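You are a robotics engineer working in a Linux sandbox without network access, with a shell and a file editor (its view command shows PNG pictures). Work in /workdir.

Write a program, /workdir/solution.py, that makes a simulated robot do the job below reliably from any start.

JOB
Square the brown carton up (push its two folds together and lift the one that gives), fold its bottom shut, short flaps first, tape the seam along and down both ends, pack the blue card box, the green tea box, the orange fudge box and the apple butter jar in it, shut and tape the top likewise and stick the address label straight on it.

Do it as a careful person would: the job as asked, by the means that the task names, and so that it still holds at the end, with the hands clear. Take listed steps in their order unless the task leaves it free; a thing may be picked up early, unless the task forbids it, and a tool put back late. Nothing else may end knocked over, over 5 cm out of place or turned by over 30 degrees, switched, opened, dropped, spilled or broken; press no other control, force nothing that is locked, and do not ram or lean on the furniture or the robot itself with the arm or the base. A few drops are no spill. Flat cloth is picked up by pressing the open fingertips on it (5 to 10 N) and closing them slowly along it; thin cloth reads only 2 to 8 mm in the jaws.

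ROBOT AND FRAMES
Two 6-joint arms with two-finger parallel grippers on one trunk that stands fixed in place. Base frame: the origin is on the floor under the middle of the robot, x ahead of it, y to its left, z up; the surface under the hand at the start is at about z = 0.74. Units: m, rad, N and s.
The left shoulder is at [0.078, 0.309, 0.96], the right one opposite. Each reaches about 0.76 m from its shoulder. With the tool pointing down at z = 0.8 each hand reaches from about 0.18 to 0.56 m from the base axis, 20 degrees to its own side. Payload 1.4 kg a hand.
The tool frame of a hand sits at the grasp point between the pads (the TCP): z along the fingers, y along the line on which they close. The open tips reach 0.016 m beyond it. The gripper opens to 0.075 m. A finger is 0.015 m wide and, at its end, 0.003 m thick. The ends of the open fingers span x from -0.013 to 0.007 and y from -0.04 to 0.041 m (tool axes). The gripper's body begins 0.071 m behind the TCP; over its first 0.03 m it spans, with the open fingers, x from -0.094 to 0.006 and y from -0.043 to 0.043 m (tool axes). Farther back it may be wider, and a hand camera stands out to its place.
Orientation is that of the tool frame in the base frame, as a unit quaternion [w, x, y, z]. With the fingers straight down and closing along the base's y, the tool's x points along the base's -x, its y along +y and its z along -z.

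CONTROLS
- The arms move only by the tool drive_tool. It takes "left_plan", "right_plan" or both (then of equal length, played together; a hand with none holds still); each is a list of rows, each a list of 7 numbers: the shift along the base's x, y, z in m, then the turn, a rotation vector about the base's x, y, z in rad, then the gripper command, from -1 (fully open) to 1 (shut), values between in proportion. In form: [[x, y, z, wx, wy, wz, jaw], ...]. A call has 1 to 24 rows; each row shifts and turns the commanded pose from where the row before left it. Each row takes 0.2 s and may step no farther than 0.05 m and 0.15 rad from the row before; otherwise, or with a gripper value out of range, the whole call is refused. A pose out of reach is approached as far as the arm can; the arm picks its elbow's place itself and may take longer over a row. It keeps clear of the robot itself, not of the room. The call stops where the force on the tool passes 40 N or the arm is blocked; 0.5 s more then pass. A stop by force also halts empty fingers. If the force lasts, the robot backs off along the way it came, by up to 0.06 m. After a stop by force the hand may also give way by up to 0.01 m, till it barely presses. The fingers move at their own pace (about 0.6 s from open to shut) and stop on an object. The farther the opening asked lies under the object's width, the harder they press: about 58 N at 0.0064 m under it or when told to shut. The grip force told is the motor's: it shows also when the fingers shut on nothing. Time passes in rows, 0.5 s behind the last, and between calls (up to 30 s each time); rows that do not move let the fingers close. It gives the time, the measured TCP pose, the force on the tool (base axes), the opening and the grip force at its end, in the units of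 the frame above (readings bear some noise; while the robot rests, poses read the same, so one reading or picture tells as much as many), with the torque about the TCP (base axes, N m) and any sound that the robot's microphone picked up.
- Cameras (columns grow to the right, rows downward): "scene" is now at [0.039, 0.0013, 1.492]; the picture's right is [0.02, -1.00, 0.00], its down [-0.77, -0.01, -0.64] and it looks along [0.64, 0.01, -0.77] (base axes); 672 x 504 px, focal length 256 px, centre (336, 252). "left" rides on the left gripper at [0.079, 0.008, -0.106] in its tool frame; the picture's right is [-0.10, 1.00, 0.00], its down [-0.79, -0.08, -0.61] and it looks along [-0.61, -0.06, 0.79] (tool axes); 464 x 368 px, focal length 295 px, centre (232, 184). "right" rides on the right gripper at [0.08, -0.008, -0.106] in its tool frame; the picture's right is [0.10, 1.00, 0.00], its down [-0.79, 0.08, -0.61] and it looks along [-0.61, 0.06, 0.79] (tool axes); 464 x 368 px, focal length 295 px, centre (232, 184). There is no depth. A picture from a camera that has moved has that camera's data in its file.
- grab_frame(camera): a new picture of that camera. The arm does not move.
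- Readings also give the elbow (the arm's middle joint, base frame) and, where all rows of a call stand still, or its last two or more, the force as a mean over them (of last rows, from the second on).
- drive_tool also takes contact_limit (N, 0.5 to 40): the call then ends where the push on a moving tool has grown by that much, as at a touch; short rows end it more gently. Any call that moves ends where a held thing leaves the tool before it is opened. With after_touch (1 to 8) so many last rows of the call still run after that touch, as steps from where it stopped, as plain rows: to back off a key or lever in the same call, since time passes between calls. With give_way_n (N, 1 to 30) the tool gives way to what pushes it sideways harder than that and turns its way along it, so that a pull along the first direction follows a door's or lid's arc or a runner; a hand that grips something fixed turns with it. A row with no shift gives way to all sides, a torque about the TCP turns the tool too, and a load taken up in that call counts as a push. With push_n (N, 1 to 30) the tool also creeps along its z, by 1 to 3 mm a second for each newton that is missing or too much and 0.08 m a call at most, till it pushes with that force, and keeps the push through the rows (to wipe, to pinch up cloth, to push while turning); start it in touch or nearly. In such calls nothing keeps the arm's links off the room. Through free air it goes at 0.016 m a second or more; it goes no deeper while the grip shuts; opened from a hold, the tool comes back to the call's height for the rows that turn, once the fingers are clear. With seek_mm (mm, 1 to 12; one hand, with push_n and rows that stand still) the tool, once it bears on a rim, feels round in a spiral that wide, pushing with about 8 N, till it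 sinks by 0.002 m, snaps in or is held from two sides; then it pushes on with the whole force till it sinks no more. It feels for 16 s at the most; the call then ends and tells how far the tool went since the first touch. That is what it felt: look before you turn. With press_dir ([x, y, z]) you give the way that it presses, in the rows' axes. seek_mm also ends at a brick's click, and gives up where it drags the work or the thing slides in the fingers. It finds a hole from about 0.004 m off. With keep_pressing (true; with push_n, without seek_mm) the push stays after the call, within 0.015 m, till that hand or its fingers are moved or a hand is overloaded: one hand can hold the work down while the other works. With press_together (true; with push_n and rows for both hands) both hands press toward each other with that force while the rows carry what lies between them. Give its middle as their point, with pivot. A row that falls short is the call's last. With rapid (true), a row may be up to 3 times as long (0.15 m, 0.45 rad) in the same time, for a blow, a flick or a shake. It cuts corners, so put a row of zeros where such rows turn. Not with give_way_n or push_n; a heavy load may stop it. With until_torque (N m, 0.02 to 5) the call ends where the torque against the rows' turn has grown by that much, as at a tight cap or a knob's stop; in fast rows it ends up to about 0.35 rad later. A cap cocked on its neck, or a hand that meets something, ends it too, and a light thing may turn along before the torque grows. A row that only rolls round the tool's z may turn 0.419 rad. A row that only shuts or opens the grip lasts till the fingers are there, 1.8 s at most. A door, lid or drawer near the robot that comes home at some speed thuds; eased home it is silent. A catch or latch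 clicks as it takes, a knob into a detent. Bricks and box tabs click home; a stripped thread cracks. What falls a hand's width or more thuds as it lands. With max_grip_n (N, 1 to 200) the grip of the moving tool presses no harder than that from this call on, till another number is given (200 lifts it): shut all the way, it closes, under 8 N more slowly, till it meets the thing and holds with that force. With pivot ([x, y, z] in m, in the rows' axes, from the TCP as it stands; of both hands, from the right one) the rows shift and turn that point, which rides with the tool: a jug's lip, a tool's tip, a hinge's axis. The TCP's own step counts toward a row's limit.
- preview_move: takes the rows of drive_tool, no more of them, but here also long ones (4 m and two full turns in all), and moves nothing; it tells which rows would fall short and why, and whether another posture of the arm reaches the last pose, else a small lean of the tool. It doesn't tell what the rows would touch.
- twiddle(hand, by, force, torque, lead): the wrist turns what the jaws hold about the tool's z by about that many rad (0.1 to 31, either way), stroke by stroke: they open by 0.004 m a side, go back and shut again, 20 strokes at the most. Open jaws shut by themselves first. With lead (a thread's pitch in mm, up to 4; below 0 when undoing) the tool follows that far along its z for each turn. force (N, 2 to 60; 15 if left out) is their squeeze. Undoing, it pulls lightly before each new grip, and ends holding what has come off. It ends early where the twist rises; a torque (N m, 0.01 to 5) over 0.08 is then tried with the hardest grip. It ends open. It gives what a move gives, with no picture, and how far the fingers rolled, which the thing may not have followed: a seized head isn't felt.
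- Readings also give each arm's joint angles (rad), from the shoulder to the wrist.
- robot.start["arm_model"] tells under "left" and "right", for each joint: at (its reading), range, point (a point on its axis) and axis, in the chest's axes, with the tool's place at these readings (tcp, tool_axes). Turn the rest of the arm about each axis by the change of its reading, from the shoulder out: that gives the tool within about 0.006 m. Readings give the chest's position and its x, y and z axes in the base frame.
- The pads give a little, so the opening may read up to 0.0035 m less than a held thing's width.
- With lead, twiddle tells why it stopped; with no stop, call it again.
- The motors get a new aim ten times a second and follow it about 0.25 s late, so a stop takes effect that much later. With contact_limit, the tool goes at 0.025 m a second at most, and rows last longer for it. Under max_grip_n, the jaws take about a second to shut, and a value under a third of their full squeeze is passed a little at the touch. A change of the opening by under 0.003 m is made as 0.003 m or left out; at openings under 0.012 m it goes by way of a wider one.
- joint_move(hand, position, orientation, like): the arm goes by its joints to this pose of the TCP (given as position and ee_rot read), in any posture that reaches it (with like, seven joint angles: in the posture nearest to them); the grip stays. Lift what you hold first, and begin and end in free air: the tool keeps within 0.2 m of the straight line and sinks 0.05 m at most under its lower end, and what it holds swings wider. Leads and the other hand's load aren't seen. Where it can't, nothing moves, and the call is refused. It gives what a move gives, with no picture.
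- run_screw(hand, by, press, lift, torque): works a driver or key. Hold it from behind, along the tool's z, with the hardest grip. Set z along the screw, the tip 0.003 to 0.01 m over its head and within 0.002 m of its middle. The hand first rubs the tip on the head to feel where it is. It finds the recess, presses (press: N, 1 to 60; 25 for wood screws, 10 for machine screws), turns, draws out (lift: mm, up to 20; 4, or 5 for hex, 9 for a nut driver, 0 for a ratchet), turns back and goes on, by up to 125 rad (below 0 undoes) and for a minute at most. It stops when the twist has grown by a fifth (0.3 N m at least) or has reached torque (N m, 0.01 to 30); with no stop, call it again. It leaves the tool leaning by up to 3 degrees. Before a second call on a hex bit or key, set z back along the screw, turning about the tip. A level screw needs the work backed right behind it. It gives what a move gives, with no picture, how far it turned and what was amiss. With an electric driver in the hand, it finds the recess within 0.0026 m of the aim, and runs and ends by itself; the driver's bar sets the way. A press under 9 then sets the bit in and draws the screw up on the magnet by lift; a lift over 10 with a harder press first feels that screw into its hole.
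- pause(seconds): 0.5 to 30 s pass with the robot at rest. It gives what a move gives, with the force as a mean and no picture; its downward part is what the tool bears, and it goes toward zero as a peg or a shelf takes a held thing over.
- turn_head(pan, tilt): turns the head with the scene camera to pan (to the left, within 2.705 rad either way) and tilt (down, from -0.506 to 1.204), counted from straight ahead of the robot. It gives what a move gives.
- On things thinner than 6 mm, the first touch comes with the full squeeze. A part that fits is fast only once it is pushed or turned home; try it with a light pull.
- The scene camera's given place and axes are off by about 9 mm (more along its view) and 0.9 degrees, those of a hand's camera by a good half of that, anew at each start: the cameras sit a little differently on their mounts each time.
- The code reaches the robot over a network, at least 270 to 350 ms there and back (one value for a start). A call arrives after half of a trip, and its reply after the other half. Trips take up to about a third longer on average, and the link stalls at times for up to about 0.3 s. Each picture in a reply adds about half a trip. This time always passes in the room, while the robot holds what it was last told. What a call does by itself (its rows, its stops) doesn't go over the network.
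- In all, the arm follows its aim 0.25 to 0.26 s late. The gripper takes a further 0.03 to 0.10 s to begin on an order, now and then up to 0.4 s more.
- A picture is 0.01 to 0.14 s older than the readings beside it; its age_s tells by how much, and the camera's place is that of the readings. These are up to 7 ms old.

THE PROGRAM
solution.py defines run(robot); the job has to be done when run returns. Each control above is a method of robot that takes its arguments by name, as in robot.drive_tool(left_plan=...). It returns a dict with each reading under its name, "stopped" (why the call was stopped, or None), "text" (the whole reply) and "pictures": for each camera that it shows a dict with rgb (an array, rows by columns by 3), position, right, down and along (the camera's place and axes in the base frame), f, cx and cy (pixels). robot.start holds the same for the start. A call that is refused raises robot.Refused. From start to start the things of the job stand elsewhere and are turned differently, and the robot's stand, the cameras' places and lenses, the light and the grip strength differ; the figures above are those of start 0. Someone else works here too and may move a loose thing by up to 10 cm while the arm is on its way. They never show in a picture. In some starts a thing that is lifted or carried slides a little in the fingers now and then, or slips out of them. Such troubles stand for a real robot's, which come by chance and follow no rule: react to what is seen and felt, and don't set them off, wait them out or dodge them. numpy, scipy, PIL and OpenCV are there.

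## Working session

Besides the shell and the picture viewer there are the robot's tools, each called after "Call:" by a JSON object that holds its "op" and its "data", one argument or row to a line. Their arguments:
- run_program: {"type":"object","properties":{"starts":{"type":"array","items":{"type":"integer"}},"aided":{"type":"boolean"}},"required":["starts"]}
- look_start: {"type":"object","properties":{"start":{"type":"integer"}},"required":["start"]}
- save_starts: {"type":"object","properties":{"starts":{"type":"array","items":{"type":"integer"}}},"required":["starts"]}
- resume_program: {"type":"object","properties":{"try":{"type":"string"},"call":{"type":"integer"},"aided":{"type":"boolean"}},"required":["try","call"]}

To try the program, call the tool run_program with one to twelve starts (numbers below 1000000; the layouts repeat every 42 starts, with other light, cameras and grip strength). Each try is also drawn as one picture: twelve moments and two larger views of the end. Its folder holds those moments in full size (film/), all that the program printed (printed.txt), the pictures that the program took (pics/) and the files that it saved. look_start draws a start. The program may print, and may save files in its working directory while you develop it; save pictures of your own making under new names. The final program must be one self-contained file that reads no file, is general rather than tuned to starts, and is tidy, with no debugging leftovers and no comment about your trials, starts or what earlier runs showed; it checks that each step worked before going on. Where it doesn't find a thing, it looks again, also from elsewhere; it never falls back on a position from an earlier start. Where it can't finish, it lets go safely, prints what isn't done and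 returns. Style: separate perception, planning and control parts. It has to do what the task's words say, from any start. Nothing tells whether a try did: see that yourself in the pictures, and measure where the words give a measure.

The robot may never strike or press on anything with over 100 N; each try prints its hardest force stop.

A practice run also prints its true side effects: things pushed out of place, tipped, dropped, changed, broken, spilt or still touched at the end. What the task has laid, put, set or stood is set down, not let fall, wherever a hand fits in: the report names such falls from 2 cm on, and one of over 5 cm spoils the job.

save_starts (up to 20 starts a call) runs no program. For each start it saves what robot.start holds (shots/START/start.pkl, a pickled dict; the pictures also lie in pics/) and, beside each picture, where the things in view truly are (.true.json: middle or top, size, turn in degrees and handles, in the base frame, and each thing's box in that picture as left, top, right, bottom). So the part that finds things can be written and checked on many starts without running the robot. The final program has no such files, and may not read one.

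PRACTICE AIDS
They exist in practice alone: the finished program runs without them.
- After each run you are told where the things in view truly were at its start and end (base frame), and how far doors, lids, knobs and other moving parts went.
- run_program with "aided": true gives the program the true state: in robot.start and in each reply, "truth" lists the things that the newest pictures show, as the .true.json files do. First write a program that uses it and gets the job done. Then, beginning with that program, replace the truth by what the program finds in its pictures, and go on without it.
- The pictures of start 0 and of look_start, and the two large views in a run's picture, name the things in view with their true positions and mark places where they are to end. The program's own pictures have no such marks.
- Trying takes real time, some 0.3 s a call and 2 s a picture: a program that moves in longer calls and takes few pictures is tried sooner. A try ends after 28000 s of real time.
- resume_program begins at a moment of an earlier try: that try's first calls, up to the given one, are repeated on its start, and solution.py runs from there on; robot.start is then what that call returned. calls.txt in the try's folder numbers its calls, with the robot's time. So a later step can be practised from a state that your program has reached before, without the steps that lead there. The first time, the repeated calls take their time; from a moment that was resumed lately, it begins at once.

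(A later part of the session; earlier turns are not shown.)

```bash
cd /workdir && cat src/80_job.py
```

```text
# ======================================================================================
# The job
# ======================================================================================

class Job:
    """The steps of the job. Each looks, acts and checks, and can be begun again after a setback."""

    TRIES = 3
    GOODS_GRIP, LABEL_GRIP = 12, 20

    def __init__(self, robot):
        self.driver = Driver(robot)
        self.eye = Eye(self.driver)
        self.scene = self.places = self.gun_home = None
        self.holding = False                    # whether the left hand holds the flaps down
        self.carried = {}                       # for a hand: what it carries, and the paths to put that back

    def steps(self):
        return {'find the things': self.survey,
                'make room': self.make_room,
                'square the carton': self.square,
                'stand it bottom up': lambda: self.stand(self.places.upturned),
                'fold the bottom shut': lambda: self.fold(self.places.upturned),
                'tape the bottom': self.tape,
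                'lay it on its side': self.tumble,
                'stand it upright': lambda: self.stand(self.places.upright),
                **{f'pack the {name}': lambda name=name: self.pack(name) for name in STOWAGE},
                'fold the top shut': lambda: self.fold(self.places.upright),
                'tape the top': self.tape,
                'stick the label on': self.label,
                'put the tape gun back': self.return_gun}

    def run(self):
        names = list(self.steps())
        for name, step in self.steps().items():
            if not self.attempt(name, step):
                print('Not done: ' + '; '.join(names[names.index(name):]) + '.')
                return
        self.park()
        print('The carton is packed, taped and labelled.')

    def attempt(self, name, step):
        for _ in range(self.TRIES):
            try:
                step()
                return True
            except Setback as setback:
                print(f'Trying to {name}: {setback}.')
                self.recover()
        return False

    def recover(self):
        """Put down what the hands hold, let go and get clear."""
        if self.holding:
            self.holding, self.scene.carton = False, replace(self.scene.carton, **SPRUNG)
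        for action in (self.let_go, self.back_off, self.put_down, self.park):
            for arm in ARMS:
                try:
                    action(arm)
                except Setback as setback:
                    print(f'Getting the {arm.name} hand clear: {setback}.')

    def let_go(self, arm):
        """Stop pushing, and open jaws that pinch something which is not being carried."""
        driver = self.driver
        driver.relax(arm)
        if driver.gap(arm) < 0.01:
            self.carried.pop(arm, None)
            driver.unload(arm)
        if arm not in self.carried and driver.key[arm].gaps[0] == 0 and driver.gap(arm) > 0.001:
            driver.grip(arm, min(driver.gap(arm) + 0.03, OPEN))

    def back_off(self, arm):
        driver = self.driver
        if not driver.is_parked(arm):
            driver.follow(plan_retreat(driver.here(arm), self.room().beside(driver.here(other(arm)))), step=0.015)

    def room(self, *without):
        carried = [thing for thing, _, _ in self.carried.values()]
        return self.scene.room(*without, *carried) if self.scene else UNKNOWN_ROOM

    def park(self, *arms):
        for arm in arms or (RIGHT, LEFT):
            if not self.driver.is_parked(arm):
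                self.go(posture(arm, Arm.PARKED))

    def go(self, *paths):
        for path in paths:
            self.driver.travel(path, self.room())

    def look(self, *shapes, **free):
        """Find the carton with the arms out of the way."""
        self.park()
        return self.eye.carton(shapes or [self.scene.carton], **free)

    def survey(self):
        self.park()
        self.eye.calibrate()
        self.scene = self.eye.survey()
        self.places, self.gun_home = choose_places(self.scene), self.scene.gun

    # ---- Carrying ----

    def pick_up(self, thing, take, lift, width, force):
        """Take a thing that reads so wide in the jaws and lift it."""
        driver, arm = self.driver, take.arm
        self.go(take)
        self.eye.confirm(thing, arm if isinstance(thing, Good) else None)
        driver.follow(take, step=0.012, every=4, steer=[arm], guard=0.02)
        driver.settle(arm)
        self.carried[arm] = thing, lift[:1] + replace(take[-1:], gaps=0, held=lift.held), take[::-1]
        if abs(driver.grip(arm, 0, force) - width) > 0.008:
            raise Setback(f'the {thing.name} is not in the jaws')
        driver.relax(arm)
        if isinstance(thing, Gun):
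            driver.load[arm] = Gun.WEIGHT, driver.pose(arm).local(thing.frame.place(Gun.CENTRE))
        driver.follow(lift)
        if abs(driver.gap(arm) - width) > 0.008:
            raise Setback(f'the {thing.name} has slipped')

    def put_down(self, arm, *paths):
        """Set down what a hand carries, at the end of the given way or else where it was taken."""
        driver = self.driver
        if arm not in self.carried:
            return
        lower, leave = paths or self.carried[arm][1:]
        if length(driver.where(arm, NIL) - lower.tcp()[0]) > 0.03:
            self.go(lower)
        driver.follow(lower.shifted(0.004 * UP), step=0.012, every=4, steer=[arm], guard=0.03)
        driver.follow(replace(lower[-1:], pushes=downward(4)), step=0.004)
        driver.unload(arm)
        driver.relax(arm)
        del self.carried[arm]
        driver.grip(arm, leave.gaps[0])
        driver.follow(leave[1:], step=0.015)

    def move(self, good, target, plan):
        take, lift, lower, leave = plan
        self.pick_up(good, take, lift, good.size[1], self.GOODS_GRIP)
        self.go(lower)
        self.put_down(take.arm, lower, leave)
        self.scene.goods[good.name] = target
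        self.park()
        self.scene.goods[good.name] = self.eye.thing(target)

    def slide_gun(self, target):
        driver, scene = self.driver, self.scene
        self.park()
        gun = scene.gun = self.eye.thing(scene.gun)
        if gun.is_near(target, 0.02, 6):
            return
        take, slide, leave = plan_gun_slide(gun, target, self.room(gun))
        self.go(take)
        self.eye.confirm(gun)
        driver.follow(take, step=0.012, every=4, steer=[RIGHT], guard=0.02)
        driver.settle(RIGHT)
        if abs(driver.grip(RIGHT, 0) - Gun.HANDLE) > 0.008:
            driver.grip(RIGHT, GUN_GAP)
            raise Setback('the tape gun is not in the jaws')
        driver.follow(slide, step=0.012, every=6, steer=[RIGHT])
        driver.relax(RIGHT)
        driver.grip(RIGHT, GUN_GAP)
        driver.follow(leave[1:])
        scene.gun = target
        self.park()
        gun = scene.gun = self.eye.thing(target)
        if not gun.is_near(target, 0.03, 12):
            raise Setback('the tape gun is not at its place')

    def return_gun(self):
        self.slide_gun(plan_gun_return(self.scene.gun, self.gun_home, self.room(self.scene.gun)))

    def clear(self, needed, *but):
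        """Move the goods that stand where space is needed."""
        goods = self.scene.goods
        for name in sorted(goods, key=lambda name: -goods[name].y):
            if goods[name] not in but and in_the_way(goods[name], needed):
                self.park()
                good = goods[name] = self.eye.thing(goods[name])
                self.move(good, *plan_clearing(good, self.scene, needed))

    def make_room(self):
        self.clear(self.places.needed)
        self.park_gun()

    def park_gun(self):
        driver, scene = self.driver, self.scene
        for _ in range(4):
            self.park()
            gun = scene.gun = self.eye.thing(scene.gun)
            try:
                target = plan_gun_parking(scene, self.places)[0]
            except Setback:
                behind, pull = plan_gun_pull(gun, self.room(gun))
                self.go(behind)
                self.eye.confirm(gun)
                driver.follow(behind, step=0.012, every=4, steer=[RIGHT], guard=0.02)
                driver.follow(pull, step=0.008)
            else:
                return None if target is gun else self.slide_gun(target)
        raise Setback('the tape gun is out of reach')

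    # ---- Erecting ----

    def drag(self, flat, target):
        """Slide the flat carton toward a place and tell where it has got to."""
        driver = self.driver
        paths = plan_drag(flat, target, self.room(flat)).paths
        self.go(*paths)
        self.eye.confirm(flat)
        driver.follow(*[path[:2] for path in paths], step=0.015, every=3, steer=ARMS)
        driver.follow(*[path[2:-2] for path in paths], step=0.008, every=3, press=ARMS)
        driver.follow(*[path[[-3] * 3] for path in paths], every=1, press=ARMS)
        driver.relax(*ARMS)
        driver.follow(*[path[-1:] for path in paths])
        return self.look(target, flat)

    def square(self):
        driver = self.driver
        flat = self.look(shear=4) if self.scene.carton.shear > 5 else self.look()
        for _ in range(2):
            if flat.shear < 10 and not flat.is_near(self.places.flat, 0.018, 5):
                flat = self.drag(flat, self.places.flat)
        land, nudge, pin, leave, meet, arc, back = plan_squaring(flat, self.room(flat))
        self.go(land, meet)
        self.eye.confirm(flat)
        driver.follow(land[:2], step=0.01, every=3, steer=[LEFT])
        driver.follow(land[2:], step=0.003)
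        table = (driver.where(LEFT)[2] - TABLE_Z + 0.001) * UP
        driver.follow(nudge[:1].shifted(table))
        driver.settle(LEFT, within=0.001)
        driver.follow(nudge[1:].shifted(table), step=0.004, every=1, steer=[LEFT])
        driver.follow(pin.shifted(table - driver.error(LEFT) * (1, 1, 0)), step=0.004)
        ahead = flat.frame.along(0.008, 0, 0)
        driver.follow(meet[:3].shifted(ahead), step=0.01, every=3, steer=[RIGHT])
        driver.follow(meet[3:].shifted(ahead), step=0.003)
        across = flat.frame.along(0, 1, 0)
        slid = 0.002 - driver.error(RIGHT) @ across
        if slid > 0.024:
            raise Setback('the carton slides away')
        felt = ahead + slid * across
        driver.follow(arc[:6].shifted(felt), step=0.008)
        driver.follow(arc[6:].shifted(felt), step=0.012)
        driver.pause(15)
        driver.follow(back.shifted(felt))
        driver.relax(LEFT)
        driver.follow(leave.shifted(table), step=0.01)
        self.scene.carton = replace(flat, shear=90)
        tube = self.look(*[replace(flat, shear=shear) for shear in (2, 45, 90)], shear=4)
        if not 83 < tube.shear < 98:
            raise Setback('the carton is not square')

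    def stand(self, target):
        driver, tube = self.driver, self.look()
        enter, hook, pinch, carry, land, leave = by_either_hand(
            lambda arm: plan_raising(arm, tube, target, self.room(tube)))
        arm = enter.arm
        self.go(enter)
        self.eye.confirm(tube)
        driver.follow(enter, step=0.012, every=3, steer=[arm], guard=0.015)
        driver.follow(hook, step=0.015)
        driver.follow(pinch)
        driver.grip(arm, 0)
        driver.follow(carry, step=0.015, every=6, steer=[arm])
        driver.follow(land, step=0.008, every=5, steer=[arm])
        driver.relax(arm)
        driver.grip(arm, OPEN)
        driver.follow(leave, step=0.015)
        self.scene.carton = replace(target, shear=tube.shear)
        if not self.look(self.scene.carton, tube, **({} if tube.tail_shut else dict(shear=2))).standing:
            raise Setback('the carton does not stand')

    def clamp(self, plan):
        """Take the carton by its ends through a plan's moves."""
        driver = self.driver
        clamps, moves, releases = (plan.paths[i::3] for i in range(3))
        self.go(*clamps)
        self.eye.confirm(self.scene.carton)
        driver.follow(*[path[:2] for path in clamps], step=0.015)
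        driver.settle(*ARMS)
        driver.follow(*[path[2:] for path in clamps], step=0.006)
        driver.follow(*moves, step=0.008)
        driver.follow(*releases, step=0.01)

    def tumble(self):
        carton, target = self.look(), self.places.lying
        self.clamp(plan_tumble(carton, target, self.room(carton)))
        self.scene.carton = target
        if self.look(target, carton).standing:
            raise Setback('the carton has not gone over')

    # ---- Sealing ----

    def steady(self, target):
        """Hold the open carton at its place with the right hand; tell the way to let go of it."""
        driver, carton = self.driver, self.look()
        target = replace(carton, x=target.x, y=target.y, yaw=target.yaw)
        take, slide, turn, leave = plan_steadying(carton, target, self.room(carton))
        self.go(take)
        self.eye.confirm(carton)
        driver.follow(take, step=0.012, every=3, steer=[RIGHT], guard=0.015)
        driver.settle(RIGHT)
        if not 0.001 < driver.grip(RIGHT, 0) < 0.007:
            raise Setback('the flap is not in the jaws')
        driver.follow(slide, step=0.01, every=6, steer=[RIGHT])
        driver.follow(turn, step=0.012, every=4, steer=[RIGHT])
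        self.eye.carton([steadied(target)])
        return leave

    def push_flap(self, path, **options):
        """Fold a flap while the other hand takes up the push."""
        held = self.driver.key[other(path.arm)]
        brace = replace(held, pushes=held.pushes - path.pushes * (1, 1, 0))
        self.driver.follow(path, brace, step=0.014, every=1, guard=0.025, **options)
        self.driver.key[held.arm] = held

    def fold(self, place):
        """Fold the short flaps, then the long ones; the left hand is left holding them down."""
        let_go = self.steady(place)
        driver, scene, carton = self.driver, self.scene, self.scene.carton
        room = self.room(carton)
        left_in, left_fold, left_hold, right_in, right_fold, bend, right_out = plan_short_flaps(
            carton, room, driver.here(RIGHT))
        self.go(left_in)
        driver.follow(left_in, step=0.015)
        driver.settle(LEFT, within=0.002)
        self.push_flap(left_fold, steer=ARMS)
        driver.follow(left_hold, step=0.004, guard=0.03)
        scene.carton = replace(carton, left=90)
        driver.relax(RIGHT)
        driver.follow(let_go, step=0.008)
        self.go(right_in)
        driver.follow(right_in, step=0.015)
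        driver.follow(right_fold, step=0.014, every=1, steer=[RIGHT], guard=0.025)
        driver.follow(bend, step=0.014, every=1, steer=[RIGHT])
        driver.settle(RIGHT, within=0.004, tries=3)
        driver.pause(8)
        driver.relax(RIGHT)
        driver.follow(right_out)
        self.park(RIGHT)
        carton = self.eye.carton([replace(carton, left=90, right=90)])
        near_in, near_fold, near_hold, near_out, far_in, far_fold, hold = plan_long_flaps(carton, room, driver.here(LEFT))
        self.go(near_in)
        self.eye.confirm(carton)
        driver.follow(near_in, step=0.015)
        self.push_flap(near_fold, steer=[RIGHT])
        driver.follow(near_hold, step=0.004)
        scene.carton = replace(scene.carton, near=90)
        driver.relax(LEFT)
        driver.follow(far_in, step=0.012, every=3, steer=[LEFT])
        self.push_flap(far_fold, steer=[LEFT])
        driver.follow(hold, step=0.004, every=2, press=[LEFT], guard=0.025)
        self.holding, scene.carton = True, replace(scene.carton, far=90)
        driver.relax(RIGHT)
        driver.follow(near_out)

    def hold_flaps(self):
        """Get the gun ready and press the folded flaps down again."""
        scene = self.scene
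        self.park()
        self.park_gun()
        carton = self.look(scene.carton, replace(scene.carton, **SHUT))
        hold, = plan_holding(carton, self.room(carton))
        self.go(hold)
        self.eye.confirm(carton)
        self.driver.follow(hold[:2], step=0.012)
        self.driver.settle(LEFT)
        self.driver.follow(hold[2:], step=0.004, every=3, steer=[LEFT], guard=0.03)
        self.holding, scene.carton = True, replace(carton, **SHUT)

    def tape(self):
        driver, scene = self.driver, self.scene
        if not self.holding:
            self.hold_flaps()
        self.park(RIGHT)
        view = self.eye.view()
        carton, gun = self.eye.carton([scene.carton], view), self.eye.thing(scene.gun, view)
        scene.gun = gun
        take, lift = plan_gun_lift(gun, self.room(gun))
        room = self.room(gun, carton)
        showing = plan_taping(carton, GUN_GRASP, room).paths[0]
        self.pick_up(gun, take, lift, Gun.HANDLE, 200)
        self.go(showing)
        self.roll_tape(plan_taping(carton, self.eye.gun_grasp(view), room))
        self.put_down(RIGHT)
        self.look()
        if not is_taped(self.eye.latest, scene.carton):
            raise Setback('the tape does not cover the seam')

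    def roll_tape(self, plan):
        """Lay one strip. The roller feels for the first wall and the top, since the gun is long and the wrist soft."""
        driver = self.driver
        approach, touch, wall, corner, first, second, over, down, leave, press = plan

        def roll(path, **options):
            driver.follow(path, step=0.007, every=2, **{'press' if path.pushes.any() else 'steer': [RIGHT]}, **options)
        driver.follow(approach, step=0.012, every=3, steer=[RIGHT])
        self.eye.confirm(self.scene.carton)
        driver.follow(touch, every=1, press=[RIGHT])
        felt = driver.felt(RIGHT)
        driver.heard.clear()
        roll(wall.shifted(felt))
        driver.relax(RIGHT)
        begun = 'rip' in driver.heard
        roll(corner.shifted(felt))
        roll(first.shifted(felt))
        self.holding = False
        driver.relax(LEFT)
        self.back_off(LEFT)
        self.go(press)
        driver.follow(press, step=0.008)
        roll(second.shifted(felt))
        felt = felt + driver.felt(RIGHT)
        roll(over.shifted(felt))
        whole = 'snap' not in driver.heard
        driver.heard.clear()
        roll(down.shifted(felt), until='snap')
        driver.relax(RIGHT)
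        driver.follow(leave, step=0.015)
        driver.relax(LEFT)
        driver.follow(press[:1])
        if not (begun and whole):
            raise Setback('the tape has not stuck all the way')

    # ---- Packing and labelling ----

    def peek(self, thing):
        """A view from close above a thing's place, by the right hand's camera."""
        self.go(*plan_peek(thing.frame.origin, self.room()))
        return self.eye.hand_view(RIGHT)

    def locate(self, good):
        """Where a good is on the table, or None if it is in the carton."""
        for look in (self.eye.view, lambda: self.peek(good)):
            with suppress(Setback):
                return self.eye.thing(good, look())
        if not is_packed(self.peek(self.scene.carton), good, self.scene.carton):
            raise Setback(f'the {good.name} is not to be seen')

    def fetch(self, good):
        """Bring a good to where the right hand can take it, and tell where it has got to."""
        try:
            passing = plan_passing(good, self.scene)
        except Setback:
            self.clear(STAGE, good)
            passing = plan_passing(good, self.scene)
        self.move(good, *passing)
        return self.scene.goods[good.name]

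    def pack(self, name):
        scene, carton = self.scene, self.look()
        good = scene.goods[name] = self.locate(scene.goods[name])
        if good:
            try:
                plan = plan_packing(good, carton, self.room(good, carton))
            except Setback:
                good = self.fetch(good)
                plan = plan_packing(good, carton, self.room(good, carton))
            take, lift, way_in, way_out = plan
            self.pick_up(good, take, lift, good.size[1], self.GOODS_GRIP)
            self.go(way_in)
            self.eye.confirm(carton)
            self.put_down(RIGHT, way_in, way_out)
            if not is_packed(self.eye.hand_view(RIGHT), good, carton):
                raise Setback(f'the {name} is not in the carton')
        del scene.goods[name]

    def lay_label(self, carton):
        driver, scene = self.driver, self.scene
        feeder = scene.feeder = self.eye.thing(scene.feeder)
        if not is_loaded(self.eye.latest, feeder):
            raise Setback('the label is not to be seen')
        take, draw, lay, leave, dab = plan_labelling(feeder, carton, self.room(feeder, carton))
        self.go(take)
        self.eye.confirm(feeder)
        driver.follow(take[:2])
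        driver.settle(LEFT)
        driver.follow(take[2:], step=0.008, every=2, steer=[LEFT], guard=0.015)
        driver.grip(LEFT, 0, self.LABEL_GRIP)
        driver.follow(draw, step=0.01)
        self.go(lay)
        self.eye.confirm(carton)
        if is_loaded(self.eye.latest, feeder):
            raise Setback('the label has stayed on the feeder')
        driver.follow(lay, step=0.008, every=2, steer=[LEFT])
        self.go(dab)
        driver.follow(dab[:4], step=0.008)
        driver.grip(LEFT, leave.gaps[0])
        driver.follow(leave, step=0.01)
        driver.follow(dab[4:], step=0.01)

    def label(self):
        carton = self.look()
        if not find_label(self.eye.latest, carton):
            self.lay_label(carton)
            carton = self.look()
        label = find_label(self.eye.latest, carton)
        if not label:
            raise Setback('the label is not on the carton')
        dabs, = plan_smoothing(label, carton, self.room(carton))
        self.go(dabs)
        self.eye.confirm(carton)
        self.driver.follow(dabs, step=0.012)
        if abs(label.yaw - carton.yaw) > 8:
            print('The label is not quite straight.')


def run(robot):
    Job(robot).run()
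```

```bash
cd /workdir && cat src/30_things.py | sed -n 1,263p; cat src/75_eye.py; cat src/hook.py; cat e_job.py
```

```text
# ======================================================================================
# Things
# ======================================================================================

def disc(radius, *heights):
    angles = np.arange(0, 360, 22.5)
    return np.vstack([vectors(radius * cosd(angles), radius * sind(angles), z) for z in heights])


@dataclass(frozen=True)
class Thing:
    """Something that stands on the table: boxes give its bulk, hulls its outline in a picture."""
    x: float
    y: float
    yaw: float

    @property
    def frame(self):
        return Frame.level(self.x, self.y, self.yaw)

    def boxes(self):
        raise NotImplementedError

    def hulls(self):
        return [box.corners() for box in self.boxes()]

    def holes(self):
        return []

    def points(self, spacing=0.04):
        return np.vstack([box.points(spacing) for box in self.boxes()])

    def apart(self, other):
        return np.hypot(self.x - other.x, self.y - other.y)

    def is_near(self, other, distance, angle):
        return self.apart(other) < distance and abs(self.yaw - other.yaw) < angle

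    def toward(self, other, shares):
        """Frames on the way to the place of another."""
        return Frame.level(self.x + (other.x - self.x) * shares, self.y + (other.y - self.y) * shares,
                           self.yaw + (other.yaw - self.yaw) * shares)


@dataclass(frozen=True)
class Table(Thing):
    """Its frame lies in the middle of the near edge."""
    DEPTH, WIDTH = 0.65, 1.2

    def boxes(self):
        return [self.frame.box((0, -self.WIDTH / 2, -0.03), (self.DEPTH, self.WIDTH / 2, 0))]

    def hulls(self):
        return [self.boxes()[0].corners()[1::2]]

    def inset(self, points):
        """How far points lie within the edges."""
        x, y, _ = np.moveaxis(self.frame.local(points), -1, 0)
        return np.min([x, self.DEPTH - x, self.WIDTH / 2 - np.abs(y)], 0)


@dataclass(frozen=True)
class Leaflet(Thing):
    """A board that leans away from the robot; its frame lies on its foot."""
    WIDTH, HEIGHT, LEAN = 0.42, 0.297, 28

    def boxes(self):
        return [self.frame.child(NIL, Ry(self.LEAN)).box((-0.004, -self.WIDTH / 2, 0),
                                                         (0.05, self.WIDTH / 2, self.HEIGHT))]

    def hulls(self):
        return [self.frame.child(NIL, Ry(self.LEAN)).box((0, -self.WIDTH / 2, 0),
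                                                         (0, self.WIDTH / 2, self.HEIGHT)).corners()]


LABEL = V(0.114, 0.076, 0)


@dataclass(frozen=True)
class Feeder(Thing):
    """The label lies on top and juts out toward the frame's -x."""
    name = 'label feeder'
    HEIGHT, LABEL_AT = 0.075, -0.026

    def boxes(self):
        return [self.frame.box((-0.056, -0.057, 0), (0.056, 0.057, self.HEIGHT)), self.label()]

    def label(self):
        return Box(self.frame.at(self.LABEL_AT, 0, self.HEIGHT), self.frame.axes, LABEL / 2)

    def hulls(self):
        return [self.boxes()[0].corners()]

    def holes(self):
        return [self.label().corners()]


@dataclass(frozen=True)
class Label(Thing):
    """The label on the shut carton, with its long side along the frame's y."""

    def boxes(self):
        return [Box(self.frame.at(0, 0, Carton.WALL + Carton.CARD), self.frame.axes, LABEL[[1, 0, 2]] / 2)]


@dataclass(frozen=True)
class Good(Thing):
    name: str
    size: tuple
    tint: tuple                         # log of red over green and of green over blue
    tolerance: tuple                    # spread in hue and least share of the tint's strength
    round: bool = False
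    z: float = TABLE_Z

    @property
    def frame(self):
        return Frame.level(self.x, self.y, self.yaw, self.z)

    def boxes(self):
        long, wide, high = self.size
        return [self.frame.box((-long / 2, -wide / 2, 0), (long / 2, wide / 2, high))]

    def turns(self, step):
        """Angles by which it is worth turning."""
        return V(0) if self.round else np.arange(-90, 91, step)

    def hulls(self):
        """Of the jar, only the lid."""
        long, _, high = self.size
        return [self.frame.place(disc(long / 2, high - 0.011, high))] if self.round else super().hulls()


GOODS = [Good(0, 0, 0, 'blue card box', (0.09, 0.058, 0.02), (-0.33, -0.55), (0.5, 0.3)),
         Good(0, 0, 0, 'green tea box', (0.1, 0.052, 0.038), (-0.42, 0.46), (0.5, 0.22)),
         Good(0, 0, 0, 'orange fudge box', (0.075, 0.048, 0.03), (0.62, 0.8), (0.4, 0.5)),
         Good(0, 0, 0, 'apple butter jar', (0.048, 0.048, 0.048), (0.17, 0.63), (0.27, 0.4), round=True)]


@dataclass(frozen=True)
class Gun(Thing):
    """The tape gun on its side; its frame lies under the roller, with x from handle to roller."""
    name = 'tape gun'
    ROLL = V(-0.117, 0.056, 0)
    HANDLE = 0.022                      # its width in the jaws
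    MIDDLE = 0.029                      # height of the tape's and the handle's middle
    WEIGHT, CENTRE = 4.5, V(-0.155, 0.05, MIDDLE)

    def handle(self):
        return self.frame.box((-0.294, 0.02, 0.013), (-0.175, 0.045, 0.045))

    def boxes(self):
        return [self.handle(), self.frame.box((-0.12, -0.013, 0), (0.013, 0.035, 0.056)),
                *[self.frame.child(self.ROLL, Rz(yaw)).box((-0.056, -0.03, 0), (0.056, 0.03, 0.058))
                  for yaw in (0, 60, 120)]]

    def hulls(self):
        """Only the red parts: handle and hub."""
        return [self.handle().corners(), self.frame.place(self.ROLL + disc(0.038, 0.056))]


@dataclass(frozen=True)
class HeldGun:
    """The gun in a hand, and how it has slid and tipped from the grasp that was meant."""
    hand: Frame
    meant: Frame
    slid: float = 0.0
    tipped: float = 0.0

    @property
    def grasp(self):
        """The tool's frame in the gun's."""
        return Frame(self.meant.origin - V(self.slid, 0, 0), Ry(-self.tipped) @ self.meant.axes)

    def hulls(self):
        """Handle, roll, plate, and the tape from the roll to the roller."""
        roller, roll = disc(0.013, 0.005, 0.053), Gun.ROLL + disc(0.056, 0.005, 0.053)
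        plate = np.vstack([disc(0.013, 0), Gun.ROLL + disc(0.03, 0)])
        parts = Gun(0, 0, 0).handle().corners() - TABLE_Z * UP, roll, plate, np.vstack([roller, roll[3::16]])
        return [self.hand.place(self.grasp.local(part)) for part in parts]

    def holes(self):
        return []


@dataclass(frozen=True)
class Carton(Thing):
    """The carton, lying on a long wall or standing on one end, with its frame on the table.

    The lead end faces the robot or is up. Flap angles count inward from straight on; those of the
    lead end are, as it stands, the near, right, far and left flap's.
    """
    standing: bool = False
    shear: float = 2.0                  # angle between the walls: 0 flat, 90 square
    near: float = 0.0
    right: float = 0.0
    far: float = 0.0
    left: float = 0.0
    tail_shut: bool = False

    name = 'carton'
    LONG, WIDE, WALL, FLAP, CARD = 0.2234, 0.1634, 0.101, 0.08, 0.0035

    @property
    def rim(self):
        """Frame in the middle of the upper flaps' hinges, as the carton stands."""
        return self.frame.child(V(0, 0, self.WALL + (0.002 if self.tail_shut else self.FLAP + 0.001)))

    def panels(self):
        """The four corners of each wall, then of each lead flap, then of each open tail flap."""
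        slant = self.WIDE * V(sind(self.shear), -cosd(self.shear), 0)
        first = V(0, self.LONG / 2, 0) - (slant / 2 if self.standing else 0)
        ring = first + np.array([NIL, V(0, -self.LONG, 0), V(0, -self.LONG, 0) + slant, slant])
        start, end = ring, np.roll(ring, -1, 0)
        inward = np.cross(UP, end - start) / length(end - start)[:, None]
        angles = V(self.near, self.right, self.far, self.left)[:, None]
        sunk = V(0, 0.004, 0, 0.004)[:, None] * UP
        reach = self.FLAP * (cosd(angles) * UP + sind(angles) * inward)

        def strip(low, high):
            return np.stack([start + low, end + low, end + high, start + high], 1)
        quads = [strip(-self.WALL * UP, NIL), strip(-sunk, reach - sunk)]
        if not self.tail_shut:
            quads.append(strip(-self.WALL * UP, sunk - (self.WALL + self.FLAP) * UP))
        if self.standing:
            return self.rim.place(np.concatenate(quads))
        return self.frame.child(V(-self.WALL / 2, 0, self.CARD), Ry(-90)).place(np.concatenate(quads))

    def mouth(self):
        """The outer corners of the lead flaps."""
        return self.panels()[4:8, 2:].reshape(-1, 3)

    def hulls(self):
        panels = self.panels()
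        return [*panels, panels[:4, 0] if self.tail_shut else panels[8:, 2]]

    def boxes(self):
        boxes = []
        for a, b, _, d in self.panels():
            u, v = (b - a) / length(b - a), (d - a) / length(d - a)
            boxes.append(Box((b + d) / 2, np.c_[u, v, np.cross(u, v)],
                             V(length(b - a), length(d - a), self.CARD) / 2))
        return boxes


@dataclass
class Scene:
    """What is known to be where."""
    table: Table
    leaflet: Leaflet
    brown_print: np.ndarray             # points of the leaflet that could be taken for the carton
    feeder: Feeder = None
    gun: Gun = None
    carton: Carton = None
    goods: dict = field(default_factory=dict)

    def things(self, *without):
        things = [self.leaflet, self.feeder, self.gun, self.carton, *self.goods.values()]
        return [thing for thing in things if thing and not any(thing is out for out in without)]

    def room(self, *without):
        return Room([box for thing in self.things(*without) for box in thing.boxes()], self.table.boxes())


class Eye:
    """Takes the pictures and keeps the scene up to date."""

    HEAD = ((0, 1.05), (-0.4, 0.95), (0.4, 0.95))

    def __init__(self, driver):
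        self.driver = driver
        self.calibration = Calibration()
        self.scene = self.head = self.latest = None

    def picture(self, camera):
        return self.driver.call('grab_frame', camera=camera)['pictures'][camera]

    def view(self, head=HEAD[0]):
        """A new view by the scene camera, in which the robot counts as not seen."""
        if head != self.head:
            self.driver.call('turn_head', pan=head[0], tilt=head[1])
            self.head = head
        picture = self.picture('scene')
        self.mount = Camera.of(picture)
        view = self.latest = View(self.calibration.camera(self.mount), picture['rgb'])
        view.hidden |= view.mask([PLATFORM.corners()], 2)
        for arm in ARMS:
            view.hide(*arm.balls(self.driver.joints(arm), self.driver.gap(arm)))
        return view

    def hand_view(self, arm):
        picture = self.picture(arm.name)
        camera, read, true = Camera.of(picture), self.driver.read_pose(arm), self.driver.pose(arm)
        view = View(replace(camera, origin=true.place(read.local(camera.origin)),
                            axes=true.axes @ read.axes.T @ camera.axes), picture['rgb'])
        centres, radii = arm.balls(self.driver.joints(arm), self.driver.gap(arm))
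        view.hide(centres[:len(HAND) - 5], radii[:len(HAND) - 5] - 0.004)
        return view

    def find(self, name, finder, view):
        """What the finder finds in the given view or, failing that, in new ones."""
        for head in (None, *self.HEAD):
            if thing := finder(self.view(head) if head else view):
                return thing
        raise Setback(f'the {name} is not to be seen')

    def calibrate(self):
        """Show each fingertip to the scene camera in the postures that tell most."""
        driver, calibration, empty = self.driver, self.calibration, self.view()
        table = self.find('table', find_table, empty)
        leaflet = self.find('leaflet', lambda view: find_leaflet(view, table), empty)
        room = Room([table.frame.box((0, -0.7, 0), (0.7, 0.7, 0.075)), *leaflet.boxes()], [])
        empty.hidden |= ~empty.mask(table.hulls())
        for arm in ARMS:
            postures, seen = showing_postures(arm, empty, room.beside(driver.here(other(arm)))), 0
            while seen < 8 and len(postures):
                joints = postures[np.linalg.det(calibration.doubt(self.mount, arm, postures)).argmax()]
                postures = postures[length(postures - joints) > 0.4]
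                driver.travel(posture(arm, joints), room)
                view, sighting = self.view(), (self.mount, arm, driver.joints(arm))
                reach = int(3.5 * np.sqrt(calibration.doubt(*sighting).diagonal().max())) + 2
                if (pixel := find_fingertip(view, empty, driver.pose(arm), reach)) is not None:
                    calibration.add(pixel, *sighting)
                    seen += 1
            driver.travel(posture(arm, Arm.PARKED), room)

    def survey(self):
        view = self.view()
        table = self.find('table', find_table, view)
        leaflet = self.find('leaflet', lambda view: find_leaflet(view, table), view)
        scene = self.scene = Scene(table, leaflet, brown_print(view, leaflet))
        scene.feeder = self.thing(Feeder(0, 0, 0), view)
        scene.gun = self.thing(Gun(0, 0, 0), view)
        scene.goods = {good.name: self.thing(good, view) for good in GOODS}
        self.carton([Carton(0.45, -0.15, 0)], view=view)
        return scene

    def thing(self, thing, view=None):
        """Where a good, the feeder or the gun is now."""
        scene, carton = self.scene, self.scene.carton

        def finder(view):
            covered = view.mask(scene.leaflet.hulls() + ([carton.mouth()] if carton and carton.standing else []))
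            return find_thing(view, thing, lambda place: scene.table.inset(place) > 0 and not covered[view.pixels(place)])
        return self.find(thing.name, finder, view or self.view())

    def carton(self, shapes, view=None, **free):
        self.scene.carton = self.find('carton', lambda view: find_carton(view, self.scene, shapes, free),
                                      view or self.view())
        return self.scene.carton

    def confirm(self, thing, arm=None):
        """Make sure, with the hands at it, that a thing has not been moved; by a hand's camera if one is named."""
        if has_moved(self.hand_view(arm), self.scene, thing, 0.018) if arm else has_moved(self.view(), self.scene, thing):
            raise Setback(f'the {thing.name} has been moved')

    def gun_grasp(self, before):
        """The right tool's frame in that of the gun that it holds."""
        gun = find_held_gun(self.view(), before, HeldGun(self.driver.pose(RIGHT), GUN_GRASP))
        if not gun:
            raise Setback('the tape gun is not to be seen in the hand')
        return gun.grasp


import pickle,base64,zlib,time,io,traceback
np.set_printoptions(precision=1,suppress=True,linewidth=200)
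CHECK=None; STOP=None; ORACLE=True; TRIES=1; TILT=''; PEEK=''; FINE=''; FIX=''
class Dev:
    def __init__(s,robot):
        s.robot=robot; s.start=robot.start; s.Refused=robot.Refused; s.n=CHECK[1] if CHECK else 0; s.log=[]; s.calls=[]; s.last=dict(robot.start); s.truth={}; s.note=''; s.checks={}; s.job=None
    def __getattr__(s,name):
        def f(**k):
            r=getattr(s.robot,name)(**k); s.n+=1; s.last.update(r)
            if 'out of reach' in r.get('text',''): print([l[:400] for l in r['text'].split('\n') if 'reach' in l])
            if r.get('truth'): s.truth={t['name']:t for t in r['truth']}
            s.calls.append((s.n,name,{a:b for a,b in r.items() if a not in('pictures','truth','text')},s.note))
            if name=='grab_frame':
                d={a:b for a,b in s.last.items() if a not in('pictures','arm_model','text')}; p=dict(r['pictures'][k['camera']])
                p['rgb']=cv2.imencode('.png',p['rgb'])[1]; d.update(pic=p,camera=k['camera'],n=s.n,note=s.note)
                if s.job: d['state']=dumps(dict(scene=s.job.eye.scene,unknowns=s.job.eye.calibration.unknowns,errors=[a.errors for a in ARMS],key=s.job.driver.key))
                s.log.append(d)
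            return r
        return f
    def save(s):
        pickle.dump(s.log,open('log.pkl','wb')); pickle.dump(s.calls,open('calls.pkl','wb')); pickle.dump(s.checks,open('checks.pkl','wb'))
def dumps(obj):
    class P(pickle.Pickler):
        def persistent_id(s,o):
            if isinstance(o,Arm): return o.name.upper()
            if isinstance(o,Dev): return 'ROBOT'
            if isinstance(o,type) and globals().get(o.__name__) is o and o.__module__==Arm.__module__: return o.__name__
    f=io.BytesIO(); P(f).dump(obj); return zlib.compress(f.getvalue())
def loads(blob):
    class U(pickle.Unpickler):
        def persistent_load(s,k): return globals()[k]
    return U(io.BytesIO(zlib.decompress(blob))).load()
def true_carton(T,like):
    sides=['back','right','front','left'] if like.tail_shut else ['front','right','back','left']; lead,tail=('top','bottom') if like.tail_shut else ('bottom','top')
    now=lambda k:T.get('brown carton '+k,{}).get('now'); ch={}
    if now('left wall') is not None: sh=now('left wall')
    elif now('back wall') is not None: sh=180-now('back wall')
    elif now('right wall') is not None: sh=now('right wall')
    else: sh=like.shear if not like.tail_shut else 90
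    ch['shear']=180-sh if like.tail_shut else sh
    for k,s in zip(('near','right','far','left'),sides):
        if now(f'{s} {lead} flap') is not None: ch[k]=now(f'{s} {lead} flap')
    best=None
    for standing in(False,True):
        c=replace(like,standing=standing,**ch); o=replace(c,x=0,y=0,yaw=0); P=o.panels(); A=[];B=[]
        for i,s in enumerate(sides):
            hinge=P[4+i,:2].mean(0); wall=P[i]; ax=wall[3]-wall[0]; ax=ax/length(ax); top=wall[2:].mean(0)
            for k,p in((f'{s} {lead} flap',hinge),(f'{s} {tail} flap',top-ax*(.101-.004*(i%2))),(f'{s} wall',top-ax*.0505)):
                t=T.get('brown carton '+k)
                if t: A.append(p); B.append(t['pivot'] if 'flap' in k else t['centre'])
        w=P[sides.index('front')]; ax=(w[3]-w[0])/length(w[3]-w[0]); mid=w[2:].mean(0)-ax*.0505; u=(w[1]-w[0])/length(w[1]-w[0]); I=T.get('brown carton inside')
        if 'brown carton' in T: A.append(mid); B.append(T['brown carton']['centre'])
        if len(A)<4 and I:
            p=mid+.0817*np.cross(ax,u)+.045*ax*(-1 if like.tail_shut else 1); yaw=like.yaw+wrapped(I['yaw']+90-like.yaw,180)
            for k in(-.1,.1): A.append(p+V(0,k,0)); B.append(I['top']+Rz(yaw)@V(0,k,0))
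        elif len(A)==1:
            yaw=like.yaw+wrapped(T['brown carton']['yaw']+90-like.yaw,180); A=[mid+V(0,k,0) for k in(-.1,.1)]; B=[B[0]+Rz(yaw)@V(0,k,0) for k in(-.1,.1)]
        if len(A)<2: return None,9
        A,B=np.array(A),np.array(B); r=least_squares(lambda q:(Frame.level(*q,0).place(A)-B).ravel(),[like.x,like.y,like.yaw],x_scale=[1,1,300]); e=np.abs(r.fun).max()
        if best is None or e<best[1]: best=replace(c,x=r.x[0],y=r.x[1],yaw=r.x[2]),e
        if standing and len(A)>3:
            R=Rotation.align_vectors(B-B.mean(0),A-A.mean(0))[0].as_matrix(); foot=B.mean(0)+R@(V(-.083,0,TABLE_Z)-A.mean(0)); global TILT
            TILT='ypr %d,%d,%d'%tuple(Rotation.from_matrix(R).as_euler('ZYX',degrees=True))+' foot %d,%d,%d'%tuple((foot-TABLE_Z*UP)*1000)
    return best
def true_thing(T,like):
    if isinstance(like,Good) and like.name in T: t=T[like.name]; return replace(like,x=t['centre'][0],y=t['centre'][1],yaw=0 if like.round else t['yaw'])
    if isinstance(like,Gun) and 'red tape gun' in T: t=T['red tape gun']; c=V(*t['centre'])+Rz(t['yaw'])@V(.1405,-.0495,0); return Gun(c[0],c[1],t['yaw'])
    if isinstance(like,Feeder) and 'address label' in T: t=T['address label']; c=V(*t['centre'])+Rz(t['yaw']+90)@V(.026,0,0); return Feeder(c[0],c[1],t['yaw']+90)
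def brief(c): return '%.0f %.0f %.0f'%(c.x*1000,c.y*1000,c.yaw)+(' %s s%.0f [%.0f %.0f %.0f %.0f]'%('up' if c.standing else 'ly',c.shear,c.near,c.right,c.far,c.left) if isinstance(c,Carton) else '')
def diff(a,b): return 'none' if a is None else '%.0f,%.0f,%.0f'%((a.x-b.x)*1000,(a.y-b.y)*1000,wrapped(a.yaw-b.yaw,180))
import builtins
def print(*a,**k):
    s=' '.join(map(str,a)); open('log.txt','a').write(s+'\n')
    if PEEK or FINE or s[0] not in ' #': builtins.print(*(['@%d'%ROBOT.n] if s[0] not in ' #' else []),s[:700])
class DevEye(Eye):
    def thing(s,thing,view=None):
        try: seen=Eye.thing(s,thing,view)
        except Setback: seen=None
        t=true_thing(ROBOT.truth,thing)
        if t and (seen is None or seen.apart(t)>.006 or abs(wrapped(seen.yaw-t.yaw,180))>4 and not getattr(t,'round',0)): print(' ~',thing.name[:5],diff(seen,t))
        if seen is None and not(ORACLE and t): raise Setback('not seen')
        return t if ORACLE and t else seen
    def carton(s,shapes,view=None,**free):
        try: seen=Eye.carton(s,shapes,view,**free)
        except Setback: seen=None
        t,e=true_carton(ROBOT.truth,replace(shapes[0],shear=seen.shear) if seen and free else shapes[0])
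        if t: print(' C',brief(t),'res%.0f'%(e*1000) if e>.004 else '','~',diff(seen,t),'s%.0f'%seen.shear if seen and free else '')
        if seen is None and not(ORACLE and t): raise Setback('not seen')
        if ORACLE and t:
            like=seen if seen and seen.standing==t.standing else shapes[0]
            s.scene.carton=replace(like,x=t.x,y=t.y,yaw=t.yaw,standing=t.standing,shear=t.shear if free else like.shear)
        return s.scene.carton
    def confirm(s,thing,arm=None):
        try: Eye.confirm(s,thing,arm); moved=False
        except Setback: moved=True
        t,e=true_carton(ROBOT.truth,thing) if isinstance(thing,Carton) else (true_thing(ROBOT.truth,thing),0)
        if moved or t and t.apart(thing)>.006: print(' c',ROBOT.n,thing.name[:6],'MOVED' if moved else '',diff(t,thing),'res%.0f'%(e*1000) if e>.004 else '')
        if (moved if not(ORACLE and t) else t.apart(thing)>.014): raise Setback('moved')
    def gun_grasp(s,before):
        g=Eye.gun_grasp(s,before); print(' grasp',(g.origin-GUN_GRASP.origin)[0]*1000//1,np.degrees(turn_between(GUN_GRASP.axes,g.axes)[1])//1); return g
def peek(d,tag,arms):
    ROBOT.grab_frame(camera='scene'); S=ROBOT.job.scene; t,e=true_carton(ROBOT.truth,S.carton); W=S.carton.frame.axes
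    o=' '.join(a.name[0]+str(np.int32(np.round(W.T@d.error(a)*1000))).replace(' ',',').replace(',,',',').replace(',,',',').replace('[,','[') for a in arms)
    print('  ',ROBOT.n,tag,o,(brief(t) if e<.012 else TILT) if t else '','res%.0f'%(e*1000) if t and .012>e>.004 else '',*extra(d),*(d.heard-{''})); 
def extra(d):
    T=ROBOT.truth; S=ROBOT.job.scene; rim=S.carton.rim
    if d.load[RIGHT] and 'red tape gun' in T and d.key[RIGHT].spot[0]>.1:
        t=T['red tape gun']; G=d.pose(RIGHT).axes@GUN_GRASP.axes.T; v=V(*t['centre'])-t['handles'][0]; a=G@V(.0935,.017,0); G=turn_of(np.cross(a,v)/length(a)/length(v))@G
        c=true_carton(T,S.carton)[0]; rim=c.rim if c else rim; p=rim.local(V(*t['centre'])+G@V(.1405,-.0495,0))
        yield 'roller %d,%d,%d'%tuple(p*1000)+' off %d,%d,%d'%tuple(1000*rim.axes.T@(rim.place(p)-d.where(RIGHT,d.key[RIGHT].spot)))
    if ROBOT.note.startswith('pack'):
        t=T.get(ROBOT.note[9:])
        if t: yield 'good %d,%d,%d'%tuple(1000*S.carton.frame.local(V(*t['centre'])))+' y%d t%d'%(wrapped(t['yaw']-S.carton.yaw-90,180),t['tilt'])
    if ROBOT.note.startswith('stick') and 'address label' in T:
        t=T['address label']; yield 'label %d,%d,%d'%tuple(1000*rim.local(V(*t['centre'])))+' y%d t%d'%(wrapped(t['yaw']-S.carton.yaw,180),t['tilt'])
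def on(names): return any(ROBOT.note.startswith(k) for k in names.split(',') if k)
_follow,_command=Driver.follow,Driver.command
def follow(s,*paths,**k):
    import sys
    line=sys._getframe(1); s.inside=True
    try: _follow(s,*paths,**k)
    finally:
        s.inside=False
        if on(PEEK) and line.f_code.co_name!='relax': peek(s,([n for n,v in line.f_locals.items() if v is paths[0]]+['.'])[0],[p.arm for p in paths])
def command(s,paths,**k):
    _command(s,paths,**k)
    if on(FINE) and getattr(s,'inside',0): peek(s,'-',[p.arm for p in paths])
Driver.follow,Driver.command=follow,command
class DevJob(Job):
    def attempt(s,name,step):
        if s.skip and name!=s.skip: return True
        s.skip=None; ROBOT.note=name; s.eye.latest=None; s.driver.reading.pop('pictures',0); s.driver.reading.pop('truth',0); s.driver.reading.pop('arm_model',0)
        ROBOT.checks[name]=(ROBOT.n,dumps((s,[a.errors for a in ARMS])))
        if name==STOP: raise KeyboardInterrupt
        print('#',name,ROBOT.n,'%.0fs'%ROBOT.last['time']); s.TRIES=TRIES
        return Job.attempt(s,name,step)
    def recover(s):
        if TRIES>1: Job.recover(s)
def run(robot):
    global ROBOT
    ROBOT=Dev(robot)
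    if CHECK:
        job,errors=loads(base64.b64decode(CHECK[2])); job.skip=CHECK[0]
        for k,v in vars(DevJob(ROBOT)).items(): job.__dict__.setdefault(k,v)
        for k,v in vars(DevEye(job.driver)).items(): job.eye.__dict__.setdefault(k,v)
        job.driver.heard=set(); ROBOT.job=job
        for a,e in zip(ARMS,errors): a.errors=e
        exec(FIX)
    else:
        job=DevJob(ROBOT); job.skip=None; job.eye=DevEye(job.driver)
    ROBOT.job=job
    try: job.run()
    except KeyboardInterrupt: pass
    except Exception: print(traceback.format_exc()[-900:])
    ROBOT.save()
```

```bash
cd /workdir && cat src/65_places.py; grep -n -i -B2 -A2 "reach\|short\|meet" runs/093_start50/log.txt | head -40
```

```text
# ======================================================================================
# Planning: where each step is done
# ======================================================================================

SHUT = dict(near=90.0, right=90.0, far=90.0, left=90.0)
SPRUNG = dict(SHUT, near=53.0, far=53.0)
STAGE = np.array([(0.33, 0.06, TABLE_Z, 0.085)])        # where the left hand passes goods to the right


def around(thing, xs, ys, yaws, scales=(0.05, 0.05, 15)):
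    """Other places for a thing, each with a cost that grows with its distance."""
    return [(np.sum((V(x - thing.x, y - thing.y, yaw - thing.yaw) / scales) ** 2),
             replace(thing, x=x, y=y, yaw=yaw)) for x in xs for y in ys for yaw in yaws]


def resting(table, points, least):
    if table.inset(points).min() < least:
        raise Setback('the place is too near the table\'s edge')


def in_the_way(thing, needed, margin=0.02):
    """Whether a thing comes near any of some balls (x, y, z, radius)."""
    return min((box.distance(needed[:, :3]) - needed[:, 3]).min() for box in thing.boxes()) < margin


def plan_sealing(carton, table, room):
    """Closing and taping the upper end of the standing carton."""
    resting(table, carton.panels()[:4].reshape(-1, 3), -0.005)
    plan = plan_steadying(carton, carton, room)
    short = plan_short_flaps(carton, room, plan.paths[2][-1:])
    return plan + short + plan_long_flaps(carton, room, short.paths[2]) + plan_taping(carton, GUN_GRASP, room)


@dataclass
class Places:
    """The carton as it is to lie or stand for each stage, and the space that the work needs."""
    flat: Carton
    upturned: Carton
    lying: Carton
    upright: Carton
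    needed: np.ndarray


def choose_places(scene):
    """Places for all stages, as if the goods and the gun were out of the way."""
    table, start = scene.table, scene.carton
    loose = [start, scene.gun, *scene.goods.values()]
    room = scene.room(*loose)
    xs, ys = np.arange(0.345, 0.53, 0.015), np.arange(-0.25, -0.02, 0.02)

    def squaring(flat):
        resting(table, flat.frame.at(V(-0.146, -0.111), V(0, -0.29), 0), 0.012)
        plan = sweep(room, flat.points()) + plan_squaring(flat, room)
        plan += plan_raising(replace(flat, x=flat.x + NUDGE + 0.004, shear=90), upturned, room)
        return plan if flat is start else plan + plan_drag(start, flat, room)

    def turning(tube):
        resting(table, tube.frame.at(-0.131, V(-0.112, 0.112), 0), 0.008)
        return plan_tumble(replace(upturned, **SHUT), tube, room) + plan_raising(tube, upright, room)

    def at_bottom(carton):
        later = plan_tumble(replace(carton, **SHUT), Carton(0.48, -0.12, 5), Room([], []))
        return plan_sealing(carton, table, room) + Plan(cost=later.cost)

    def at_top(carton):
        later = (plan_stowing(GOODS[1], carton, room)
                 + plan_labelling(scene.feeder, replace(carton, **SHUT), scene.room(scene.feeder, *loose)))
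        return plan_sealing(carton, table, room) + Plan(cost=later.cost)

    work = Carton(0.43, -0.13, 30, standing=True, shear=90)
    upturned, bottom = cheapest(around(work, xs, ys, (22, 28, 34, 40), (0.08, 0.08, 20)), at_bottom, 25)
    upright, top = cheapest(around(replace(work, tail_shut=True), xs, ys, (22, 28, 34, 40), (0.08, 0.08, 20)), at_top, 25)
    lying, turn = cheapest(around(Carton(0.46, -0.13, 10, shear=90, tail_shut=True), xs, ys, (-10, 0, 10, 20),
                                  (0.08, 0.08, 30)), turning, 15)
    options = around(replace(start, x=0.45, y=-0.14, yaw=0), np.arange(0.395, 0.53, 0.01), np.arange(-0.29, -0.02, 0.02),
                     range(-20, 16, 5), (0.1, 0.1, 25))
    options = [(cost + (max(flat.y - table.y - 0.14, 0) / 0.04) ** 2, flat) for cost, flat in [(-1.5, start)] + options]
    flat, square = cheapest(options, squaring, 30)
    needed = (square + bottom + turn + top).swept()
    return Places(flat, upturned, lying, upright, needed[needed[:, 2] - needed[:, 3] < TABLE_Z + 0.09])


def plan_gun_parking(scene, places):
    """The nearest place for the gun where it is out of the way and can be taken up for taping."""
    gun, room = scene.gun, scene.room(scene.gun)
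    later = scene.room(scene.gun, scene.carton).holding(*places.upturned.boxes())

    def parking(target):
        resting(scene.table, target.frame.place(np.array([NIL, Gun.ROLL, Gun.CENTRE])), 0.04)
        if in_the_way(target, places.needed):
            raise Setback('there is no place for the tape gun')
        plan = plan_gun_lift(target, later)
        return Plan(cost=plan.cost) + (Plan() if target is gun else plan_gun_slide(gun, target, room))
    options = around(gun, np.arange(0.4, 0.7, 0.025), np.arange(-0.66, -0.4, 0.025), range(10, 71, 10), (0.15, 0.15, 60))
    return cheapest([(-2, gun)] + options, parking)


def plan_gun_return(gun, home, room):
    """The place nearest to where the gun first lay to which it can be slid back."""
    options = [(share, Gun(*(V(*astuple(home)) * (1 - share) + V(*astuple(gun)) * share))) for share in np.linspace(0, 1, 9)]
    return cheapest(options, lambda target: plan_gun_slide(gun, target, room), 1)[0]


def plan_clearing(good, scene, needed):
    """The nearest place for a good that is out of the way, and the move there."""
    room = scene.room(good)

    def clearing(target, margin):
        resting(scene.table, target.points(), margin / 3)
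        if room.space(target.points()).min() < margin + 0.005 or in_the_way(target, needed, margin):
            raise Setback(f'there is no place for the {good.name}')
        return by_either_hand(lambda arm: plan_move(arm, good, target, room))
    options = around(good, np.arange(0.23, 0.68, 0.02), np.arange(-0.02, 0.46, 0.02), good.yaw + good.turns(45), (0.2, 0.2, 120))
    with suppress(Setback):
        return cheapest(options, lambda target: clearing(target, 0.03), 6)
    return cheapest(options, lambda target: clearing(target, 0.015), 12)


def plan_passing(good, scene):
    """A place from which the right hand can pack a good, and the move there."""
    room = scene.room(good)

    def passing(target):
        resting(scene.table, target.points(), 0.005)
        if room.space(target.points()).min() < 0.025:
            raise Setback(f'there is no place for the {good.name}')
        onward = Plan(cost=plan_packing(target, scene.carton, scene.room(good, scene.carton)).cost)
        return by_either_hand(lambda arm: plan_move(arm, good, target, room)) + onward
    yaws = good.yaw + good.turns(30)
    return cheapest(around(replace(good, x=0.32, y=0.09), np.arange(0.24, 0.5, 0.025), np.arange(-0.04, 0.2, 0.025),
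                           yaws, (0.08, 0.06, 150)), passing, 12)


13- c 145 carton  6,2,-1 
14- C 418 -174 -6 ly s2 [0 0 0 0]  ~ -5,0,1 
15:["left hand out of reach, approached as far as the arm can: row 3 (row 3: the arm would meet the robot's body; short by 0.01 m and 0.035 rad)"]
16:Trying to square the carton: an arm fell short.
17- C 424 -174 -9 ly s2 [0 0 0 0]  ~ -6,1,0 
18:["left hand out of reach, approached as far as the arm can: row 4 (row 4: the arm would meet the robot's body; short by 0.015 m and 0.035 rad)"]
19:Trying to square the carton: an arm fell short.
20- C 425 -173 -9 ly s2 [0 0 0 0]  ~ -5,0,-0 
21-Trying to square the carton: the left arm finds no free way.
22:["left hand out of reach, approached as far as the arm can: row 1 (row 1: the arm would meet the robot's body; short by 0.014 m and 0.035 rad)"]
23:Getting the left hand clear: an arm fell short.
24-Not done: square the carton; stand it bottom up; fold the bottom shut; tape the bottom; lay it on its side; stand it upright; pack the blue card box; pack the green tea box; pack the orange fudge box; pack the apple butter jar; fold the top shut; tape the top; stick the label on; put the tape gun back.
```

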